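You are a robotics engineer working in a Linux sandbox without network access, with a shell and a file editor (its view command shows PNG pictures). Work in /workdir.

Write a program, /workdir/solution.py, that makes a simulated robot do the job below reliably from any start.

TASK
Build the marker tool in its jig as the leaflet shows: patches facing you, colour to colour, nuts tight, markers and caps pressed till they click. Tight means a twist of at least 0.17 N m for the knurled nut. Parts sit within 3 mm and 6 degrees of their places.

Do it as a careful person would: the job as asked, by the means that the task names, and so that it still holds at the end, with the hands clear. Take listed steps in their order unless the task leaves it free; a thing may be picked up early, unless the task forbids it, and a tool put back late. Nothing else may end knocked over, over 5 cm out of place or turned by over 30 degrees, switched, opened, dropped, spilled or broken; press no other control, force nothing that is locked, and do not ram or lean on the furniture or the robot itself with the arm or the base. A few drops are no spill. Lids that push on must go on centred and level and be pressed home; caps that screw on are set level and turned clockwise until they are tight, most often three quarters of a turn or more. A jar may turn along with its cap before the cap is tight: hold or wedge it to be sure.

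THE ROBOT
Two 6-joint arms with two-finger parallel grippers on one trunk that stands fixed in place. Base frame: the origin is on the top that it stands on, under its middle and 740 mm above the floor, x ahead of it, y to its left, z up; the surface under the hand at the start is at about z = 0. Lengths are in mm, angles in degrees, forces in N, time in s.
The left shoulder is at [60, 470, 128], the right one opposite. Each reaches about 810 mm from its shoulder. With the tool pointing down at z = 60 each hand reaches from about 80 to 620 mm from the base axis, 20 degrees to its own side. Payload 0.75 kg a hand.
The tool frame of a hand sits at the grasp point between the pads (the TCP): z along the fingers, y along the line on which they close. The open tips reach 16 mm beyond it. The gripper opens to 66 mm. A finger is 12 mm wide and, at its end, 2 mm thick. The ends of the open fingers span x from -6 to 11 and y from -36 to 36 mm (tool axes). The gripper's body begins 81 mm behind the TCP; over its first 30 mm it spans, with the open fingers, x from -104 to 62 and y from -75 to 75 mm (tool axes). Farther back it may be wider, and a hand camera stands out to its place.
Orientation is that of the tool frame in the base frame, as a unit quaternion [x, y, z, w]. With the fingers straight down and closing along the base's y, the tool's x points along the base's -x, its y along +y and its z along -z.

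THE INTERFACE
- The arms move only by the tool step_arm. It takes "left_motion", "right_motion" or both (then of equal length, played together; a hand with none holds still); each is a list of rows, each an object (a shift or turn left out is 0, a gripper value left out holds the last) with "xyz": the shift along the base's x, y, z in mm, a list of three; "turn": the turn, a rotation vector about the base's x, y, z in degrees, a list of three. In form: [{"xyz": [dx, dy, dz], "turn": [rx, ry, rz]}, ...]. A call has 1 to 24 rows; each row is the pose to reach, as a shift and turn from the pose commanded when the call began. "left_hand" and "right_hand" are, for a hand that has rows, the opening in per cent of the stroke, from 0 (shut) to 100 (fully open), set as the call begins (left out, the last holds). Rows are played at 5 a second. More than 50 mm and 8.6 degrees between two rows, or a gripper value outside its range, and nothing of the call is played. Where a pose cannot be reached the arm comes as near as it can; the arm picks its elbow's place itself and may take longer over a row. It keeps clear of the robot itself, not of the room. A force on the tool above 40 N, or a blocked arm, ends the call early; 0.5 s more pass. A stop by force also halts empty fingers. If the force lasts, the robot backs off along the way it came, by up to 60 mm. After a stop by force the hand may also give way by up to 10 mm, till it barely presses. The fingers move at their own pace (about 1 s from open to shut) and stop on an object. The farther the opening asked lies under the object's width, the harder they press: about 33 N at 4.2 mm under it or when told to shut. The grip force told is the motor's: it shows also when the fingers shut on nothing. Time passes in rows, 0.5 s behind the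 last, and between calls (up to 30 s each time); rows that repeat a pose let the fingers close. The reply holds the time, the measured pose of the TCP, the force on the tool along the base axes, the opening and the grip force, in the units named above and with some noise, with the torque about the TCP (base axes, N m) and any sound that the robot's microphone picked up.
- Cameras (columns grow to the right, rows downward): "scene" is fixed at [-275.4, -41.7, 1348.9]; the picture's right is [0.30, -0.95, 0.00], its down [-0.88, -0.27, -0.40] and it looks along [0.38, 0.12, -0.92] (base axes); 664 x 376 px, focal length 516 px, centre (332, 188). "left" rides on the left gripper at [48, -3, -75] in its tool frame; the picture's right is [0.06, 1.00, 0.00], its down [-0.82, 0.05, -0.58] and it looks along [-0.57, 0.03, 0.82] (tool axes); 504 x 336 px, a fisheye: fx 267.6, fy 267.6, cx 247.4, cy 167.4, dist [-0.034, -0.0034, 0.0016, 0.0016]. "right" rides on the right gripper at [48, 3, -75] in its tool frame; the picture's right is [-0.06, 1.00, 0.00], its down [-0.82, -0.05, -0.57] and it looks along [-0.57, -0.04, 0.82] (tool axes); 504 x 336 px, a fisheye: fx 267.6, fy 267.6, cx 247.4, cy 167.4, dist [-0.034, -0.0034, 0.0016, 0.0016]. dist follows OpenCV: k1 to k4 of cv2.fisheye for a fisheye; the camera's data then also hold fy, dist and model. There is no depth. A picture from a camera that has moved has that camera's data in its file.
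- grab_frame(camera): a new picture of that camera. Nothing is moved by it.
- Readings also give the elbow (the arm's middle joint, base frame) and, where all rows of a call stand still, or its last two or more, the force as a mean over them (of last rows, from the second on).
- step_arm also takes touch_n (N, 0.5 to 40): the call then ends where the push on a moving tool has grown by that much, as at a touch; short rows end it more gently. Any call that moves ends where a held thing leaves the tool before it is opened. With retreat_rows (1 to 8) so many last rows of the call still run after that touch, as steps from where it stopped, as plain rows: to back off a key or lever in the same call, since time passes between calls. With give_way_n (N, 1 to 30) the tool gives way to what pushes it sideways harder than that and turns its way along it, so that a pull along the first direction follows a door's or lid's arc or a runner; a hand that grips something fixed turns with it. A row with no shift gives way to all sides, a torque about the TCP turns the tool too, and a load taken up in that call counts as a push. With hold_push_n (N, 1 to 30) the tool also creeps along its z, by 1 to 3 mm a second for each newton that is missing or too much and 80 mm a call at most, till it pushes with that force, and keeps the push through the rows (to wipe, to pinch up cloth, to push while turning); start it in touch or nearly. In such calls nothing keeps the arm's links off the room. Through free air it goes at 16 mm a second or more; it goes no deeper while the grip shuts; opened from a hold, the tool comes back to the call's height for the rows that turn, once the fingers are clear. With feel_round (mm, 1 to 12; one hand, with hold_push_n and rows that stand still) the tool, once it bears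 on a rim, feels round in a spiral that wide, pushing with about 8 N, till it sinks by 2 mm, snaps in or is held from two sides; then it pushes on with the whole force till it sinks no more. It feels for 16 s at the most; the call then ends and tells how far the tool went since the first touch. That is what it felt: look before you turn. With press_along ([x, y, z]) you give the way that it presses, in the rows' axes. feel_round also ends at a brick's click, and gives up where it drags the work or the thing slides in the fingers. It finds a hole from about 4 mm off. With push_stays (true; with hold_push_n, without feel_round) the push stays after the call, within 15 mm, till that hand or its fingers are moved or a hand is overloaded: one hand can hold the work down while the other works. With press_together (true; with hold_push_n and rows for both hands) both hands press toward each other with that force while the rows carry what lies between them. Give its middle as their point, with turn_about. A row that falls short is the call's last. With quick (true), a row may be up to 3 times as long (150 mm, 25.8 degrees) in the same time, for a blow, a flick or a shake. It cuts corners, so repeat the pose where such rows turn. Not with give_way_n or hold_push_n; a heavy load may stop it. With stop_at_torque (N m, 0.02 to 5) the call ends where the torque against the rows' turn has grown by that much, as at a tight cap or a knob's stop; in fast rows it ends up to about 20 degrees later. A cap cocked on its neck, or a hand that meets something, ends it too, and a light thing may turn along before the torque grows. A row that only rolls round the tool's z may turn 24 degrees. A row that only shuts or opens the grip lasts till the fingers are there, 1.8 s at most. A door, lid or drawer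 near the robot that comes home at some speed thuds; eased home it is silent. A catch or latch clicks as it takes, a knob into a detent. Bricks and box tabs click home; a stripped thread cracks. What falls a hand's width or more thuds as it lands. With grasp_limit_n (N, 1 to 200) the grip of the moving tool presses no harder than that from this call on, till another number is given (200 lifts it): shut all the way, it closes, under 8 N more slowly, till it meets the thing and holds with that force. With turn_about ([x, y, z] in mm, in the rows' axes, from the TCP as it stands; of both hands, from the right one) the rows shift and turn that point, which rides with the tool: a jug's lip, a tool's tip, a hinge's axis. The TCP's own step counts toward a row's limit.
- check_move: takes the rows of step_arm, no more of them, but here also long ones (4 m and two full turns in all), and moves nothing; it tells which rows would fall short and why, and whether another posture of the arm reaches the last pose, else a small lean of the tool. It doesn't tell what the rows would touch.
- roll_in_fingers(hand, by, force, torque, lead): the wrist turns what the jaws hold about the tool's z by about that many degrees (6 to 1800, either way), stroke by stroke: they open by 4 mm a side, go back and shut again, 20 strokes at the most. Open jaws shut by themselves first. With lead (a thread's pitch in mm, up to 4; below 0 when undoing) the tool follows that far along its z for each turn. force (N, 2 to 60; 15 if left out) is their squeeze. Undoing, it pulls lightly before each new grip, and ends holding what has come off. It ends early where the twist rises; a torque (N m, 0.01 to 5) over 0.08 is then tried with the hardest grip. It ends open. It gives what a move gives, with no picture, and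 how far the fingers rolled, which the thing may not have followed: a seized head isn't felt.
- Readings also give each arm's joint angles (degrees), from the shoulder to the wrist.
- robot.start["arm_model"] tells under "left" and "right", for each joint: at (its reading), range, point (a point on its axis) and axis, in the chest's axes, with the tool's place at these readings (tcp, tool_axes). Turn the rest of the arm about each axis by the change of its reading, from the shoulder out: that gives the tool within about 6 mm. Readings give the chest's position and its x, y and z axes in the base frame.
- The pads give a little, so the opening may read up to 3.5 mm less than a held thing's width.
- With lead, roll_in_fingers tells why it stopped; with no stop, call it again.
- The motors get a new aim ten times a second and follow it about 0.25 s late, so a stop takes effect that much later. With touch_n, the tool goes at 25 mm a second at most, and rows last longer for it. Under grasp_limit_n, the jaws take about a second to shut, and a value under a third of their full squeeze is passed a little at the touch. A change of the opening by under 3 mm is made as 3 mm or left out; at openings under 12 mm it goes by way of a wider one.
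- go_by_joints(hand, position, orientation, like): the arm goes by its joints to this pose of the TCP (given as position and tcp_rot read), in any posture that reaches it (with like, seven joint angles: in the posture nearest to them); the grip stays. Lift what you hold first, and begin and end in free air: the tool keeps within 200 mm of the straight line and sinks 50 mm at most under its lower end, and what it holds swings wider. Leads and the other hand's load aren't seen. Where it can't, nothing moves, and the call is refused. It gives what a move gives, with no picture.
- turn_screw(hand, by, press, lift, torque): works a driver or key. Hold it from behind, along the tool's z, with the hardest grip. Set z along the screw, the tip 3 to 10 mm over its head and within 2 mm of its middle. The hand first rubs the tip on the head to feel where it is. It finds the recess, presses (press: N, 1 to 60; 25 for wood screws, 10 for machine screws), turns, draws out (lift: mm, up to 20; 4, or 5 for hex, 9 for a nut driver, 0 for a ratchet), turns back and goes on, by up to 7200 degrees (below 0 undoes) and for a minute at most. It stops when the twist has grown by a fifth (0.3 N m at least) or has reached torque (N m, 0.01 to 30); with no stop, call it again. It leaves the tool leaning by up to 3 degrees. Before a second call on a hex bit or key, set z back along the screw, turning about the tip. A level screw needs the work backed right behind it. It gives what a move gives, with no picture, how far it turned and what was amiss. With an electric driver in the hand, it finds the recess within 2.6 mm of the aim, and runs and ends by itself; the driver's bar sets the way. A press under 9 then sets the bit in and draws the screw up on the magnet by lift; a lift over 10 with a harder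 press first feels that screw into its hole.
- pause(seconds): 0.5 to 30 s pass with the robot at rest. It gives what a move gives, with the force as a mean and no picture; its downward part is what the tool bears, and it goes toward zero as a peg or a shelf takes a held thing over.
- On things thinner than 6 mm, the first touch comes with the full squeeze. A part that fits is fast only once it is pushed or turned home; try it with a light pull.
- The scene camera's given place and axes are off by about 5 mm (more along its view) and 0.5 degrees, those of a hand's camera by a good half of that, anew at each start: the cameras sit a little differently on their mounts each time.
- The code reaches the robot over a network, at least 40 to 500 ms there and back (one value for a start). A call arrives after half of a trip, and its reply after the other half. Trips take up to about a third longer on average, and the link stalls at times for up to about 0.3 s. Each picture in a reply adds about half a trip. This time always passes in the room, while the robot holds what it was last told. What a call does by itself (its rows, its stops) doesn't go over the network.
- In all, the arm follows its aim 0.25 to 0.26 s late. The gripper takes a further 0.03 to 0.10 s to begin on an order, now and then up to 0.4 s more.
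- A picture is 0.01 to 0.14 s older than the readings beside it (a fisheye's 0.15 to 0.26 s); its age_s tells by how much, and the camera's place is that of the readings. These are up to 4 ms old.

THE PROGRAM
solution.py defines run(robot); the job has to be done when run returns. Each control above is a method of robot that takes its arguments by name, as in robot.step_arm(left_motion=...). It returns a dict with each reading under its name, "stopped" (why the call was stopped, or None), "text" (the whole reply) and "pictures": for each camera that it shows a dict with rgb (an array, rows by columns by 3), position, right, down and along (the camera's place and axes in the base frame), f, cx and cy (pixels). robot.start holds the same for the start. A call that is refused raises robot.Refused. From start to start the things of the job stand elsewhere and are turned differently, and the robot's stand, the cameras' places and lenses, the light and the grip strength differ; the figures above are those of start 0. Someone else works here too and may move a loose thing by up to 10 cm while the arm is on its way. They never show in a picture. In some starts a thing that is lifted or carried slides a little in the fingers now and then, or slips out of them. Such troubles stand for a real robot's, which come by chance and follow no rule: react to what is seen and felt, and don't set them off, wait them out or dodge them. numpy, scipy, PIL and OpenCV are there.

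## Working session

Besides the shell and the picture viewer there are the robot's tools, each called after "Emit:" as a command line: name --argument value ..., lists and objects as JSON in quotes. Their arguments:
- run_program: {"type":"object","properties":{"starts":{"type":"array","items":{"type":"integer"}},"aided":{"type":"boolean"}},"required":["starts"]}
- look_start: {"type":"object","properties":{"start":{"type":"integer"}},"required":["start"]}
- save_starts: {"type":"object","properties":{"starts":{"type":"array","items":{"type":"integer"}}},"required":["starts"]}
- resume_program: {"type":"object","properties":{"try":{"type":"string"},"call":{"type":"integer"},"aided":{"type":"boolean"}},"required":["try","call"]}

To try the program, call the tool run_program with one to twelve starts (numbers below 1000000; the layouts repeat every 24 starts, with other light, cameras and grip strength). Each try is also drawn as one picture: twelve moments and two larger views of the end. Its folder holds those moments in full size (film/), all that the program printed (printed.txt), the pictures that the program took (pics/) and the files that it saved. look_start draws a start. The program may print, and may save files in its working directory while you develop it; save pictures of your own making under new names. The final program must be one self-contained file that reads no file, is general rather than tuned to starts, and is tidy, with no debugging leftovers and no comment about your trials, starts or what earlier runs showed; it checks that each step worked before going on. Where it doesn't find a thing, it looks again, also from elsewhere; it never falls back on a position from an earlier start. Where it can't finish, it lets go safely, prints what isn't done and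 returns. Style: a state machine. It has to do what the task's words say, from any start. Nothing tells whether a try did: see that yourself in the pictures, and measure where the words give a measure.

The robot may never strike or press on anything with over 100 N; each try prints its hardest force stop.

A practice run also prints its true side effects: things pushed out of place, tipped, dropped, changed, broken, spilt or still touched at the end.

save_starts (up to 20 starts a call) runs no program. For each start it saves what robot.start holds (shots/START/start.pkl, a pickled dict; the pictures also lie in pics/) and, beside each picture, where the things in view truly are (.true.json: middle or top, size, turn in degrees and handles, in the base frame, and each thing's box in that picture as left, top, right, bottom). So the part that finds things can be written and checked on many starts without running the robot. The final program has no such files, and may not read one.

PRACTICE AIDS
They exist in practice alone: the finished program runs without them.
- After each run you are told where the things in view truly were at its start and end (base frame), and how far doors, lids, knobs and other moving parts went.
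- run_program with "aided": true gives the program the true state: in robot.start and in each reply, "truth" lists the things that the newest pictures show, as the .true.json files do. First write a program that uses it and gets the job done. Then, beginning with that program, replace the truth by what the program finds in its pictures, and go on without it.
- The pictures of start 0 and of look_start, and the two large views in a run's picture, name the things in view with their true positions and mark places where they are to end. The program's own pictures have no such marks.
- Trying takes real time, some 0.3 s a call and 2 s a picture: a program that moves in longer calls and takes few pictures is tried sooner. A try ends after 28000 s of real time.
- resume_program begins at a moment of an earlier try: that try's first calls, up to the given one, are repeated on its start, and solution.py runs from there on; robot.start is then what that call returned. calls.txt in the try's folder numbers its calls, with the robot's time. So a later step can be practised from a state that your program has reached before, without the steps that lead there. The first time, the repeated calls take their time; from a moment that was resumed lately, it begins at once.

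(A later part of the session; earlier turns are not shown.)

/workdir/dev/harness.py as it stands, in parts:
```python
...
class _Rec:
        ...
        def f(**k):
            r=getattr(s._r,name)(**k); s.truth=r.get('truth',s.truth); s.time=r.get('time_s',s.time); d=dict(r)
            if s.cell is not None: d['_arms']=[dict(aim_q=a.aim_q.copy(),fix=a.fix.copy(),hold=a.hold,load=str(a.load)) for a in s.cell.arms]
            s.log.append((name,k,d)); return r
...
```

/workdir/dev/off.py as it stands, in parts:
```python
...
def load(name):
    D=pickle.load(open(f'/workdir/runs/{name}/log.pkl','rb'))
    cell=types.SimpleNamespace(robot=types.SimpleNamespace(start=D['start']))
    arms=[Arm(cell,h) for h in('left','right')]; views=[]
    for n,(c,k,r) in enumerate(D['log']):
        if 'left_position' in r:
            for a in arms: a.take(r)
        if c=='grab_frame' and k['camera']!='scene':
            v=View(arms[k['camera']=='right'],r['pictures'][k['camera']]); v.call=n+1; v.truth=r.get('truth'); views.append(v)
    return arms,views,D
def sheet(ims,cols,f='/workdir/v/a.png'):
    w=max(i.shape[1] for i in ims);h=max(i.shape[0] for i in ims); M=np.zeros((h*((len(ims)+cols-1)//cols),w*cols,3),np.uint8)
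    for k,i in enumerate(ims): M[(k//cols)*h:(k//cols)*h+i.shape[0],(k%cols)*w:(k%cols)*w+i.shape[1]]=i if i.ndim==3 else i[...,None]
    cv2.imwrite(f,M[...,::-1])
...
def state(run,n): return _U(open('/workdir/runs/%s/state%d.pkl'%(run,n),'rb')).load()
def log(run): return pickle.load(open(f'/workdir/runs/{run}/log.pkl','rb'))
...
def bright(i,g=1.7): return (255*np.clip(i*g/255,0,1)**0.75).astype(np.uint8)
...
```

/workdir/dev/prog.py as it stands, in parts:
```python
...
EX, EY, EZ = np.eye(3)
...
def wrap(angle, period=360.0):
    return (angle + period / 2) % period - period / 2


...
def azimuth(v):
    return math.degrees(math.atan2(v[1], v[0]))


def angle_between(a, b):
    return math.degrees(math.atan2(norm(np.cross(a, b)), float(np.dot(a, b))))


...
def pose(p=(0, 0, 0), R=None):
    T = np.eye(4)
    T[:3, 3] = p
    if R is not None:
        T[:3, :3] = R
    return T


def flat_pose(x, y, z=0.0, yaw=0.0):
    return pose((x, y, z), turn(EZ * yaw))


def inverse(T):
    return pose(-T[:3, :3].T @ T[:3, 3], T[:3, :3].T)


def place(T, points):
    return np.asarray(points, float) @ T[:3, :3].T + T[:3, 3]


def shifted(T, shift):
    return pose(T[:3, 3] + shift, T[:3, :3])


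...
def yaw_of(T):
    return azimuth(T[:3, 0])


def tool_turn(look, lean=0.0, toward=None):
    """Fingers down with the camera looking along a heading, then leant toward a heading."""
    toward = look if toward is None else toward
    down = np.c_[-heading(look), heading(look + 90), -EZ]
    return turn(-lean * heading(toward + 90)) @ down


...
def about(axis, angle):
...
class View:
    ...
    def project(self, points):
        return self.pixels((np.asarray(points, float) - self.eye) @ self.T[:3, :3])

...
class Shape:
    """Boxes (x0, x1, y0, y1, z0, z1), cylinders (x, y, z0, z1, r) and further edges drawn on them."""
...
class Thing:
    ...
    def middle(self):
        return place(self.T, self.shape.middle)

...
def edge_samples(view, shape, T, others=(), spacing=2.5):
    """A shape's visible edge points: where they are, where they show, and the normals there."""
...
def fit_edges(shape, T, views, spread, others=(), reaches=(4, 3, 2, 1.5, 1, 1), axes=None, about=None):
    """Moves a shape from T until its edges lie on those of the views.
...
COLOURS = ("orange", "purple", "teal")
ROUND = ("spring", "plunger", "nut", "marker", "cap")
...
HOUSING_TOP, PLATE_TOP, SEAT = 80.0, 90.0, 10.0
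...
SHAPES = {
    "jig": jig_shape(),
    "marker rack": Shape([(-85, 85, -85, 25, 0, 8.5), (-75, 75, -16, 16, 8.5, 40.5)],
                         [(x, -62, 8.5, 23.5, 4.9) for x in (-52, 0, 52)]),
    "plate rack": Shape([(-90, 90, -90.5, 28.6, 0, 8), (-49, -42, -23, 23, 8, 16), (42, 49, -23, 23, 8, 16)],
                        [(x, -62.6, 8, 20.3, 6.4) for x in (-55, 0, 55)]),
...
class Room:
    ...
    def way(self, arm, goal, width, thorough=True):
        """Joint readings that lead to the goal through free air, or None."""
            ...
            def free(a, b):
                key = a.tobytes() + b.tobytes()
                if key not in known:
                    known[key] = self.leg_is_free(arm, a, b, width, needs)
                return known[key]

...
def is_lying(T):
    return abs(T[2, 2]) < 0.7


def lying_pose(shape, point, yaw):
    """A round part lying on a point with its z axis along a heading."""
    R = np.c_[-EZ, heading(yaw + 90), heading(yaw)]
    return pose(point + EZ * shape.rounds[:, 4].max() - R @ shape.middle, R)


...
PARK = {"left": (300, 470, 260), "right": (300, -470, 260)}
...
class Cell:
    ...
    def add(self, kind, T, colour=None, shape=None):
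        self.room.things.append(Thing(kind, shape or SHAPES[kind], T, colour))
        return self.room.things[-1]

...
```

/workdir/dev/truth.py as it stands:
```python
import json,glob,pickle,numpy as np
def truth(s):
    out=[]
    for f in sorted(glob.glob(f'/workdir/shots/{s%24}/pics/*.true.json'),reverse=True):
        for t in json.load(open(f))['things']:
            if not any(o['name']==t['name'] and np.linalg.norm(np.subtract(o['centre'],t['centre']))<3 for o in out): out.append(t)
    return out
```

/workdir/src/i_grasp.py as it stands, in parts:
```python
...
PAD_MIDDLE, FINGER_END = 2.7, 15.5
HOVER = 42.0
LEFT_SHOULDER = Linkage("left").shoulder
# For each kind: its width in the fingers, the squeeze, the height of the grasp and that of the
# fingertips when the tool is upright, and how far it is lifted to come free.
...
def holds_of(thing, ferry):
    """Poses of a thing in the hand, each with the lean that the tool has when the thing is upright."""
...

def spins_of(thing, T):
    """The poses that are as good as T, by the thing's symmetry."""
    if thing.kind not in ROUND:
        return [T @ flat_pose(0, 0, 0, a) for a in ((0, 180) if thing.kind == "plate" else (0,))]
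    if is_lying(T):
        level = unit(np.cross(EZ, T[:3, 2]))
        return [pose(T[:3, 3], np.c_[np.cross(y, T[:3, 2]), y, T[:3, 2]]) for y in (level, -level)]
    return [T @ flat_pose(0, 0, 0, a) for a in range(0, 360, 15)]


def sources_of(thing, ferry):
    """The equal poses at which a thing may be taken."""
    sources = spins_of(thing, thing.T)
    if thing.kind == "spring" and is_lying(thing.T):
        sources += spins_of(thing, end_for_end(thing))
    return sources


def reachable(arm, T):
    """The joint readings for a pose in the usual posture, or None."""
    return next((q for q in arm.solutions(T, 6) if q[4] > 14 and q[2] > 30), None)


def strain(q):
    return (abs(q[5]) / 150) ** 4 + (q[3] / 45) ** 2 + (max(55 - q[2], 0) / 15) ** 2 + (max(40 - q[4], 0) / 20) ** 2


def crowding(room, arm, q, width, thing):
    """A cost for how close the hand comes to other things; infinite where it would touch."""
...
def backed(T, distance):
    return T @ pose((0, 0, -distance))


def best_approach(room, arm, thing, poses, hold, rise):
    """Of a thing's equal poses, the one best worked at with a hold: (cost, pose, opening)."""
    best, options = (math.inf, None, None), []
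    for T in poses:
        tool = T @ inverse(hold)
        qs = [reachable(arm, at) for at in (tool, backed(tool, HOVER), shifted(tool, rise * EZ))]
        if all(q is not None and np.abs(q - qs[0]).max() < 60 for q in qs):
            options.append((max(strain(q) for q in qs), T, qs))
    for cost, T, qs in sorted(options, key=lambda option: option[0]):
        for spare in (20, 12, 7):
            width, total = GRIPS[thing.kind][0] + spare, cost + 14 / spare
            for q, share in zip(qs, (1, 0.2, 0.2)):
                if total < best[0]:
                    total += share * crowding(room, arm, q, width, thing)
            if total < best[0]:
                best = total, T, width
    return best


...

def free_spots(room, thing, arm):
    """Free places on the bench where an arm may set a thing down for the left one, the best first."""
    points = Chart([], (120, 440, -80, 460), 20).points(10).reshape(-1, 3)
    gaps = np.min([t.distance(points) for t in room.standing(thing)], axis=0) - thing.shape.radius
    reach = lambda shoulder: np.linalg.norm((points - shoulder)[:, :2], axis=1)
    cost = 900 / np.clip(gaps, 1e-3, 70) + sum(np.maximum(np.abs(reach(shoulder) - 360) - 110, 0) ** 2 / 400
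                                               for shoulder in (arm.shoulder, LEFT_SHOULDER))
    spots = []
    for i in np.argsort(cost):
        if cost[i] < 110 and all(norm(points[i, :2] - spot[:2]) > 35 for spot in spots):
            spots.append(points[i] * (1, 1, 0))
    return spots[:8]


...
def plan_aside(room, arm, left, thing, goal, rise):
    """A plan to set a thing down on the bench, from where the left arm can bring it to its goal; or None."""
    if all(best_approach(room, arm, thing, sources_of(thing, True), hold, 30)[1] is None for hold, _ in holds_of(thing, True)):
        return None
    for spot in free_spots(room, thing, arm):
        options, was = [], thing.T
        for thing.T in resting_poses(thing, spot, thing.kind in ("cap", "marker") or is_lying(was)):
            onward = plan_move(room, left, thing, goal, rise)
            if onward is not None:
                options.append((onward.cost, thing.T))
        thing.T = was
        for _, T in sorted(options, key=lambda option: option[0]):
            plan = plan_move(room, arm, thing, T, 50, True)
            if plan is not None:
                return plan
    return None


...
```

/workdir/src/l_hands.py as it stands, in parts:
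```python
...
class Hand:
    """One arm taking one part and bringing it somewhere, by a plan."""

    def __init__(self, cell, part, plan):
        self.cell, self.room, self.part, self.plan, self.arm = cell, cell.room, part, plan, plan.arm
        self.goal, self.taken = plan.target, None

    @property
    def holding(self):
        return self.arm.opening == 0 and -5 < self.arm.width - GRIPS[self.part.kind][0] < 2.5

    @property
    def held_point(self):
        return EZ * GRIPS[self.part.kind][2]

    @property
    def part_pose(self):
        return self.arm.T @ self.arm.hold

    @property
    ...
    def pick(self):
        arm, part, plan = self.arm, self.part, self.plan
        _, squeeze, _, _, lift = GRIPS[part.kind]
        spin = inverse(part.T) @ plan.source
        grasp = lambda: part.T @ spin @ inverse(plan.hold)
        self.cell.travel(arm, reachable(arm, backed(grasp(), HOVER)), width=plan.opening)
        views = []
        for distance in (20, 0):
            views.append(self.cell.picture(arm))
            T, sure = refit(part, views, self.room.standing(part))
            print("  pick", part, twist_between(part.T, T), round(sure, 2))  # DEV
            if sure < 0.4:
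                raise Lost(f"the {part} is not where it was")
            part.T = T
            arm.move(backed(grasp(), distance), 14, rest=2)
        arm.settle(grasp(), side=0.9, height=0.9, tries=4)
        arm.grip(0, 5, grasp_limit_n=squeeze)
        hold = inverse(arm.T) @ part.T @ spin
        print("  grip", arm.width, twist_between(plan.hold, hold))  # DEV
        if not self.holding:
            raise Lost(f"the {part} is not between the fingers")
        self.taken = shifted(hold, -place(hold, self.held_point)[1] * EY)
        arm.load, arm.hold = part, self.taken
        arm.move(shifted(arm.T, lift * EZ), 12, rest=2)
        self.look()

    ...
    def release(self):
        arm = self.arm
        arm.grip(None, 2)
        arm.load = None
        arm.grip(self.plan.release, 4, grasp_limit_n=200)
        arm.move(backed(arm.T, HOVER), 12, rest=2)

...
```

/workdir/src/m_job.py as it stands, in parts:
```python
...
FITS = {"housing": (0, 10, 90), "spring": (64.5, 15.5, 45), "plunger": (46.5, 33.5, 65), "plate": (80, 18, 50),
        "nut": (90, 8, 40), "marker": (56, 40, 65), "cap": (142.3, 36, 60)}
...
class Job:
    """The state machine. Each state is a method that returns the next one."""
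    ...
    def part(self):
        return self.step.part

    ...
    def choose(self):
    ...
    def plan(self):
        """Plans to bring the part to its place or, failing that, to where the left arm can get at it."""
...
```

```bash
cd /workdir; cat runs/037_start26/printed.txt | head -75
```

```text
  check [-0.47  0.14 -1.29 -0.24  0.74 -0.  ] 0.5
[489 t=0] teal marker
purple marker left  cost 9.5 lean 35 23.4 31.4
  pick purple marker [ 0.12  0.85 -0.79 -0.36  0.13  0.05] 0.83
  pick purple marker [-0.11 -0.27 -0.32  0.11  0.36 -0.04] 0.77
  grip 10.5 [-0.52 -0.24 -0.82  0.01 -0.07  0.07]
  hold [-0.39  0.41 -0.17  0.24 -0.29 -0.17] [0.56 0.56 0.52 0.43] 10.5
  hold [-0.32  0.47 -0.18  0.19 -0.27 -0.14] [0.57 0.57 0.56 0.38] 10.5
  anchor [ 0.14  0.44 -0.77  0.    0.    0.  ] 0.73
  hold [-0.11  0.43 -0.3   0.21 -0.13 -0.15] [0.56 0.56 0.47 0.41] 10.5
  anchor [ 0.2   0.73 -0.4   0.    0.    0.  ] 0.7
  aligned False [ 0.14 -0.24 41.92] [ 0.09 -0.28 -0.2 ]
  sink 33 [ 0.46  0.71 33.13 -0.08 -0.27  0.08] [-0.4 -0.6  4.8] None
  sink 4 [ 0.51  0.46  2.47 -0.13 -0.14  0.18] [-0.6 -0.5  4. ] None
  sink -1 [ 0.15  0.28 -1.11 -0.19 -0.48 -0.21] [-0.2  0.8  5.9] None
  press 10 [ 0.45 -0.12 -1.41 -0.3  -0.38 -0.08] [-0.36  1.33 14.31] None
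  HEARD snap
  press 16 [ 0.24  0.12 -2.22 -0.16 -0.29  0.08] [-1.88  3.64 14.94] None
  check [-0.31  0.06 -1.29 -0.15  0.65  0.  ] 0.52
[520 t=928] purple marker
orange marker left  cost 5.2 lean 15 31.4 31.4
  pick orange marker [ 0.49  0.73 -0.63 -0.22  0.11  0.03] 0.77
  pick orange marker [ 0.03  0.19 -0.62  0.18  0.14 -0.03] 0.78
  grip 10.5 [-1.36  0.04 -1.83  0.11 -0.18 -0.27]
  hold [-0.24  0.37  0.12  0.35 -0.3  -0.1 ] [0.45 0.45 0.31 0.27] 10.5
  hold [ 0.23  0.52  0.01  0.09 -0.04 -0.02] [0.51 0.51 0.38 0.41] 10.5
  anchor [ 0.43  0.68 -0.35  0.    0.    0.  ] 0.78
  hold [ 0.23  0.51 -0.04  0.09 -0.07 -0.02] [0.46 0.46 0.38 0.4 ] 10.5
  anchor [ 0.95  0.8  -0.17  0.    0.    0.  ] 0.78
  aligned True [ 0.07  0.19 43.79] [-0.2   0.01 -0.11]
  sink 33 [-0.63  0.44 33.48  0.04  0.11 -0.07] [ 0.1 -0.2  5.3] None
  sink 4 [-0.56  0.4   3.81  0.21 -0.2  -0.31] [ 0.1 -0.6  5.4] None
  sink -1 [ 0.4   0.04 -0.48  0.21 -0.22 -0.37] [-0.5 -2.4  5.1] None
  press 10 [ 0.43 -0.21 -2.15 -0.12 -0.11 -0.38] [ 1.11 -1.25 16.72] None
  HEARD snap
  press 16 [ 0.08 -0.15 -3.15 -0.16  0.22 -0.25] [-2.09  1.19 17.37] None
  check [ 0.43  1.23  0.04 -0.11  0.23 -0.  ] 0.42
[550 t=978] orange marker
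  inspect teal cap 2 0.64 -0.5725099476169271
trouble: there is no way to take the teal cap
[556 t=993] teal cap
  inspect teal cap 2 0.65 0.5218111713925541
trouble: there is no way to take the teal cap
[561 t=1003] teal cap
not done: teal cap, purple cap, orange cap
real 91 s cpu 8 s
```

```bash
cd /workdir/dev; grep -l "plan_move" t*.py; cat t22.py t21.py | head -60; python3 - <<'E'
from truth import truth
import collections
print(collections.Counter(t['name'] for s in range(24) for t in truth(s)))
import json,glob
print(json.load(open(sorted(glob.glob('/workdir/shots/3/pics/*.true.json'))[0])).keys())
E
```

```text
from off import *
run=sorted(glob.glob('/workdir/runs/019*'))[-1].split('/')[-1]
c=state('016_start43',129); V=views_of(run,c); D=log(run); ims=[]
for n,v in V.items():
    a=D['log'][n-D['first']-1][2]['_arms'][0]
    if a['load']=='spring':
        th=Thing('spring',SHAPES['spring'],v.tool@a['hold']); ims.append(drawn(v,th,52,3))
sheet(ims,5)
from off import *
from scipy.optimize import least_squares
for run in ['011_start43']+RUNS[:3]+['009_start19']:
  D=log(run)
  for side in('left','right'):
    L=Linkage(side); P=lambda r:pose(r[side+'_position'],Rotation.from_quat(r[side+'_tcp_rot']).as_matrix())
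    Q=lambda r:L.refine(np.delete(np.array(r[side+'_joint angles'],float),2),P(r))
    aim=P(D['start']); q0=Q(D['start']); rec=[]; way=np.zeros(6)
    for n,k,r in D['log']:
        if n=='step_arm' and side+'_motion' in k:
            if r['stopped'] or 'out of reach' in r['text']: break
            rows=[twisted(aim,np.r_[w['xyz'],w['turn']]) for w in k[side+'_motion']]
            q=Q(r); qq=[q0]
            for T in rows: qq.append(L.refine(L.refine(qq[-1],T),T))
            far=np.zeros(6)
            for a in qq[::-1]:
                d=qq[-1]-a; far=np.where((far==0)&(np.abs(d)>2.5),np.sign(d),far)
            aim=rows[-1]; q0=qq[-1]
            if len(rows)>2 and np.allclose(rows[-1],rows[-2]): rec.append((aim,q,far))
    def res(x):
        out=[]
        for aim,q,far in rec:
            A=shifted(aim,x[:3])@pose((0,0,0),turn(x[3:6])); out.append((L.refine(q,A)-q-far*x[6:12])*(far!=0))
        return np.array(out)
    s=least_squares(lambda x:res(x).ravel(),np.zeros(12),loss='soft_l1',f_scale=0.1)
    print(run,side,len(rec),s.x,res(s.x).std(0),'start',D['start'][side+'_position'],turn_of(P(D['start'])[:3,:3].T@tool_turn(0)))
    if run.startswith('011') and side=='left': print(res(s.x))
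Counter({'coil spring': 71, 'knurled nut': 48, 'tool housing': 24, 'retaining plate': 24, 'orange plunger': 24, 'purple plunger': 24, 'teal plunger': 24, 'orange marker': 24, 'orange marker cap': 24, 'purple marker': 24, 'purple marker cap': 24, 'teal marker': 24, 'teal marker cap': 24, 'spacer block': 1})
dict_keys(['time_s', 'things'])
```

```bash
cd /workdir/dev; cat > jigs.py <<'E'
from off import *
class Pin(View):
    def __init__(s,p):
        s.rgb=p['rgb']; s.f=p['f']; s.centre=np.array([p['cx'],p['cy']]); u,_,vt=np.linalg.svd(np.c_[p['right'],p['down'],p['along']]); s.T=pose(p['position'],u@vt)
        s.cache={'open':np.ones(s.rgb.shape[:2],np.uint8)}
    def pixels(s,l): return s.centre+s.f*l[...,:2]/l[...,2:]
out={}; ims=[]
for n in range(24):
    v=Pin(pickle.load(open(f'/workdir/shots/{n}/start.pkl','rb'))['pictures']['scene'])
    T,s=max((fit_edges(SHAPES['jig'],flat_pose(x,y,0,-90),[v],(8,8,0.1,0.1,0.1,3),reaches=(3,2,1.5,1)) for x in range(200,295,13) for y in range(150,255,13)),key=lambda f:f[1])
    out[n]=T; print(n,T[:2,3].round(),round(yaw_of(T)),round(s,2),end=' | ')
    A=bright(cv2.resize(v.rgb,None,fx=2,fy=2,interpolation=cv2.INTER_CUBIC))
    for u in edge_samples(v,SHAPES['jig'],T)[1]: cv2.circle(A,(int(2*u[0]+.5),int(2*u[1]+.5)),0,(255,0,0),-1)
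    u=(2*v.project(T[:3,3])).astype(int); ims.append(A[u[1]-110:u[1]+110,u[0]-110:u[0]+110])
pickle.dump(out,open('jigs.pkl','wb')); sheet(ims,6)
E
timeout 500 python3 jigs.py
```

```text
0 [209. 170.] -90 0.71 | 1 [261. 153.] -90 0.68 | 2 [274. 205.] -90 0.57 | 3 [274. 204.] -90 0.61 | 4 [217. 171.] -90 0.73 | 5 [222. 161.] -90 0.75 | 6 [270. 222.] -90 0.66 | 7 [283. 218.] -90 0.66 | 8 [273. 166.] -90 0.65 | 9 [231. 166.] -90 0.71 | 10 [268. 170.] -90 0.59 | 11 [270. 234.] -90 0.7 | 12 [216. 171.] -90 0.69 | 13 [274. 170.] -90 0.65 | 14 [275. 232.] -90 0.62 | 15 [222. 222.] -90 0.61 | 16 [253. 204.] -90 0.64 | 17 [274. 227.] -90 0.61 | 18 [224. 218.] -90 0.65 | 19 [263. 214.] -90 0.79 | 20 [223. 160.] -90 0.67 | 21 [218. 170.] -90 0.67 | 22 [220. 176.] -90 0.61 | 23 [222. 164.] -90 0.63 | 
```

View /workdir/v/a.png

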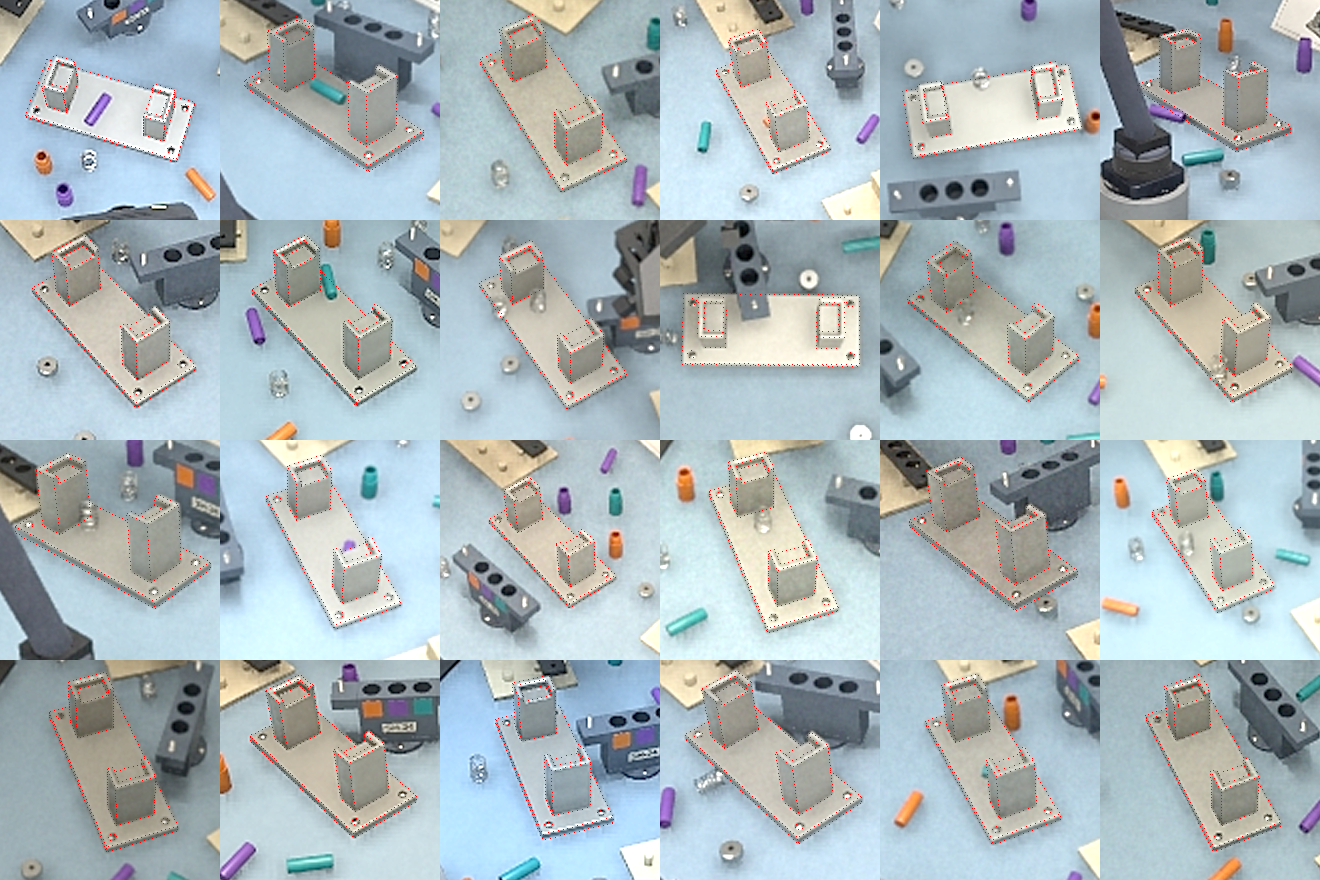

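```bash
cd /workdir; python3 - <<'E'
p='/workdir/src/i_grasp.py'; s=open(p).read()
a=s.index("# For each kind: its width"); b=s.index("def spins_of(")
s=s[:a]+'''# For each kind: its width in the fingers, the height of the grasp and that of the fingertips
# when the tool is upright, and how far it is lifted to come free.
GRIPS = {"housing": (34, 68, 59, 30), "plate": (34, 5.5, 1.8, 35), "spring": (20.4, 22, 17.5, 40),
         "plunger": (18, 43, 37, 40), "nut": (23.2, 11, 6, 40), "marker": (11.4, 58, 50, 48), "cap": (15.2, 31, 24, 45)}
LEANS = {"housing": (0, 15, -15, 30, -30), "plate": (0, 8, -8), "nut": (0,),
         "marker": (0, 15, 25, 35, 45, 55, 65, 75)}
ANY_LEAN = (0, 15, -15, 30, -30, 45, -45, 55, -55, 65, -65, 78, -78, 90, -90, 105, -105)


class Grasp:
    """A thing's pose in the hand, its width there, the point between the pads, and a cost."""

    def __init__(self, R, point, pad, width, cost):
        self.hold, self.point, self.width, self.cost = inverse(pose(point - R @ pad, R)), point, width, cost


def grasps_of(thing, target, ferry):
    """The ways to hold a thing. One that is only ferried may be held at any slant, or end to end."""
    width, height, tips, _ = GRIPS[thing.kind]
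    pad_x, lying = 0.5 if thing.kind == "nut" else PAD_MIDDLE, is_lying(thing.T)

    def pad(slant):
        deep, slant = height - tips, math.radians(abs(slant))
        if lying:
            deep = min(deep, (thing.shape.rounds[0, 4] - 1 - 5.5 * math.sin(slant)) / max(math.cos(slant), 0.1))
        return np.array([pad_x, 0, FINGER_END - deep])

    leans = ANY_LEAN if ferry and thing.kind in ROUND else LEANS.get(thing.kind, ANY_LEAN[:11])
    for lean, look in itertools.product(leans, (0,) if thing.kind in ROUND else (0, 180)):
        if not lying or abs(lean) > 33:
            cost = ((abs(lean) - 90 * is_lying(target)) / 22) ** 2 + 3 * (lean < -20 and not ferry)
            yield Grasp(tool_turn(look, lean), height * EZ, pad(90 - abs(lean)), width, cost)
    if lying and is_lying(target) and thing.kind in ("spring", "plunger", "cap"):
        length = np.ptp(thing.shape.rims[:, 2])
        for slant, side in itertools.product((0, 15, -15, 30, -30, 42, -42), (1, -1)):
            R = about(2, slant) @ np.c_[-side * EY, -side * EZ, EX]
            yield Grasp(R, thing.shape.middle, pad(slant), length, 2 + (slant / 22) ** 2)


'''+s[b:]
s=s.replace("def sources_of(thing, ferry):","def sources_of(thing):")
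a=s.index("def best_approach("); b=s.index("def free_spots(")
s=s[:a]+'''def best_approach(room, arm, thing, poses, grasp, rise):
    """Of a thing's equal poses, the one best worked at with a grasp: (cost, pose, opening)."""
    best, options = (math.inf, None, None), []
    for T in poses:
        tool = T @ inverse(grasp.hold)
        qs = [reachable(arm, at) for at in (tool, backed(tool, HOVER), shifted(tool, rise * EZ))]
        if all(q is not None and np.abs(q - qs[0]).max() < 60 for q in qs):
            options.append((max(strain(q) for q in qs), T, qs))
    for cost, T, qs in sorted(options, key=lambda option: option[0]):
        for spare in (20, 12, 7):
            width, total = min(grasp.width + spare, 66), cost + 14 / spare
            for q, share in zip(qs, (1, 0.2, 0.2)):
                if total < best[0]:
                    total += share * crowding(room, arm, q, width, thing)
            if total < best[0]:
                best = total, T, width
    return best


class Plan:
    """How an arm takes a thing (at one of its equal poses) and where it puts it."""

    def __init__(self, cost, arm, grasp, source, opening, target, release):
        self.cost, self.arm, self.grasp = cost, arm, grasp
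        self.source, self.opening, self.target, self.release = source, opening, target, release


def plan_move(room, arm, thing, target, rise, ferry=False):
    """The best plan to bring a thing to a target from a height above it, or None."""
    sources, best = sources_of(thing), None
    for grasp in grasps_of(thing, target, ferry):
        if best is None or grasp.cost < best.cost:
            take = best_approach(room, arm, thing, sources, grasp, GRIPS[thing.kind][3])
            if take[1] is not None:
                put = best_approach(room, arm, thing, spins_of(thing, target), grasp, rise)
                cost = grasp.cost + take[0] + put[0]
                if cost < (best.cost if best else math.inf):
                    best = Plan(cost, arm, grasp, *take[1:], *put[1:])
    return best


'''+s[b:]
s=s.replace('''    if all(best_approach(room, arm, thing, sources_of(thing, True), hold, 30)[1] is None for hold, _ in holds_of(thing, True)):
''','''    if all(best_approach(room, arm, thing, sources_of(thing), grasp, 30)[1] is None for grasp in grasps_of(thing, thing.T, True)):
''')
open(p,'w').write(s)
p='/workdir/src/l_hands.py'; s=open(p).read()
s=s.replace("self.arm.width - GRIPS[self.part.kind][0]","self.arm.width - self.plan.grasp.width")
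s=s.replace('''    @property
    def held_point(self):
        return EZ * GRIPS[self.part.kind][2]

''','').replace("self.held_point","self.plan.grasp.point").replace("plan.hold","plan.grasp.hold")
s=s.replace("        _, squeeze, _, _, lift = GRIPS[part.kind]\n","").replace("grasp_limit_n=squeeze","grasp_limit_n=200").replace("lift * EZ), 12","GRIPS[part.kind][3] * EZ), 12")
s=s.replace("grasp = lambda: part.T","tool = lambda: part.T").replace("grasp()","tool()")
open(p,'w').write(s)
p='/workdir/src/m_job.py'; s=open(p).read()
s=s.replace("plan.hold","plan.grasp.hold")
open(p,'w').write(s)
E
cat > dev/dry.py <<'E'
from off import *
from truth import truth
import io,contextlib
prog._keep=lambda *a:None; prog._STOP=lambda *a:False
JIGS=pickle.load(open('/workdir/dev/jigs.pkl','rb'))
def make(n,flip=0):
    S=pickle.load(open(f'/workdir/shots/{n}/start.pkl','rb')); job=Job(types.SimpleNamespace(start=S)); c=job.cell; room=c.room; TR=truth(n)
    c.jig=c.add('jig',JIGS[n] if n!=2 else flat_pose(270,215,0,-90)); bench=c.jig.T@flat_pose(0,0,0,90); room.wall=place(bench,(0,436,0))[1]
    c.add("other kit", bench, shape=Shape([(-60, 215, -900, -405, 0, 100), (250, 420, -900, -535, 0, 260)]))
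    room.things.append(Thing("leaflet", Shape([(0, 160, -216, 216, 0, 305), (-12, 0, -216, 216, -14, 8)]), bench@pose((248,0,0),about(1,30))))
    of=lambda name:[t for t in TR if t['name']==name]
    M=np.array([of(k+' marker')[0]['centre'] for k in COLOURS]); M=M[np.argsort(-M[:,1])]; c.add('marker rack',flat_pose(*M[:,:2].mean(0),0,azimuth(M[2]-M[0])))
    p=of('retaining plate')[0]; c.add('plate rack',flat_pose(*p['centre'][:2],0,wrap(p['yaw']+90,180)-90))
    names={'housing':'tool housing','plate':'retaining plate','spring':'coil spring','nut':'knurled nut','cap':'marker cap'}
    for s in job.steps:
        P=s.part; L=of(((P.colour+' ') if P.colour else '')+names.get(P.kind,P.kind))
        if not L: s.done=True; continue
        t=L[0]; TR.remove(t); x,y,z=t['centre']
        if t['tilt']>45: P.T=lying_pose(P.shape,np.array([x,y,0.]),t['yaw']+AX+180*flip); P.T[2,3]=max(z,7.6)
        else: P.T=flat_pose(x,y,max(t['foot_top_z'][0],0),t['yaw'])
    return job
AX=90
def dry(n,flip=0):
    job=make(n,flip); c=job.cell; out=[]; t0=time.time(); log=[]
    for a in c.arms: a.q=reachable(a,pose(PARK[a.side],tool_turn(0)))
    for k in range(40):
        if job.choose()==job.finish: break
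        P=job.part; at=P.middle.round().astype(int).tolist()
        try:
            with contextlib.redirect_stdout(io.StringIO()): job.plan()
        except Trouble:
            out.append(f'FAIL {P} {at} {"lying %.0f"%azimuth(P.axis) if is_lying(P.T) else ""}'); job.step.done=True; P.T=job.goal if P.kind!='spring' else None
            if P.kind=='housing': P.T=c.jig.T@pose(SEAT*EZ)
            continue
        pl=job.hand.plan; arm=pl.arm; H=pl.grasp.hold; tool=pl.source@inverse(H); note=''
        q=reachable(arm,backed(tool,HOVER))
        if c.room.way(arm,q,pl.opening) is None: note+=' NOWAY1'
        arm.q=reachable(arm,shifted(tool,GRIPS[P.kind][3]*EZ)); arm.load=P; arm.hold=H; P.T=arm.T@H
        q=reachable(arm,shifted(pl.target,(50 if job.aside else FITS[P.kind][2])*EZ)@inverse(H))
        if c.room.way(arm,q,pl.grasp.width) is None: note+=' NOWAY2'
        arm.load=None; P.T=pl.target; arm.q=reachable(arm,backed(pl.target@inverse(H),HOVER))
        if arm is c.right: arm.q=reachable(arm,pose(PARK['right'],tool_turn(0)))
        lean=angle_between(H[:3,2],-EZ); log.append((P.kind,job.aside,pl))
        if job.aside or note or pl.cost>15: out.append(f'{P}{at} {arm.side[0]}{">aside" if job.aside else ""}{"(end)" if pl.grasp.width>GRIPS[P.kind][0] else ""} c{pl.cost:.0f} l{lean:.0f}{note}')
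        if not job.aside:
            job.step.done=True
            if P.kind=='spring': P.T=None
    print(n,flip,'%.0fs'%(time.time()-t0),'; '.join(out),flush=True); return log
if __name__=='__main__':
    for a in sys.argv[1:]:
        for flip in (0,1): dry(int(a),flip)
E
cd dev; python3 - <<'E'
from off import *
job=state('037_start26',550)
for s in job.steps[13:]: print(s.part,s.part.middle,azimuth(s.part.axis))
E
```

```text
teal cap [102.21   1.66   7.28] 71.42197767544229
purple cap [306.17  62.31   7.59] 53.34954903765254
orange cap [255.07 -65.38   7.17] 117.66192707327875
```

```bash
cd /workdir; wc -l src/*.py; ls dev | head -80
```

```text
   214 src/a_core.py
   184 src/b_arm.py
   189 src/c_view.py
   131 src/d_shapes.py
   113 src/e_fit.py
    40 src/f_parts.py
   145 src/g_room.py
   384 src/h_find.py
   182 src/i_grasp.py
   168 src/k_cell.py
   204 src/l_hands.py
   223 src/m_job.py
  2177 total
ba.py
ba19.pkl
build.py
c19.pkl
cam0.py
dims.py
dry.py
e1.py
e2.py
e3.py
e4.py
e5.py
fitk.py
harness.py
jigs.pkl
jigs.py
kin0.py
lib0.py
mont.py
off.py
ortho.py
prog.py
t.py
t1.py
t10.py
t11.py
t12.py
t13.py
t14.py
t15.py
t16.py
t17.py
t18.py
t2.py
t20.py
t21.py
t22.py
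t3.py
t30.py
t31.py
t32.py
t33.py
t4.py
t40.py
t41.py
t42.py
t43.py
t5.py
t6.py
t7.py
t8.py
t9.py
truth.py
v19.pkl
wd.py
x1.py
x2.py
x3.py
x4.py
x5.py
x6.py
x7.py
xlib.py
```

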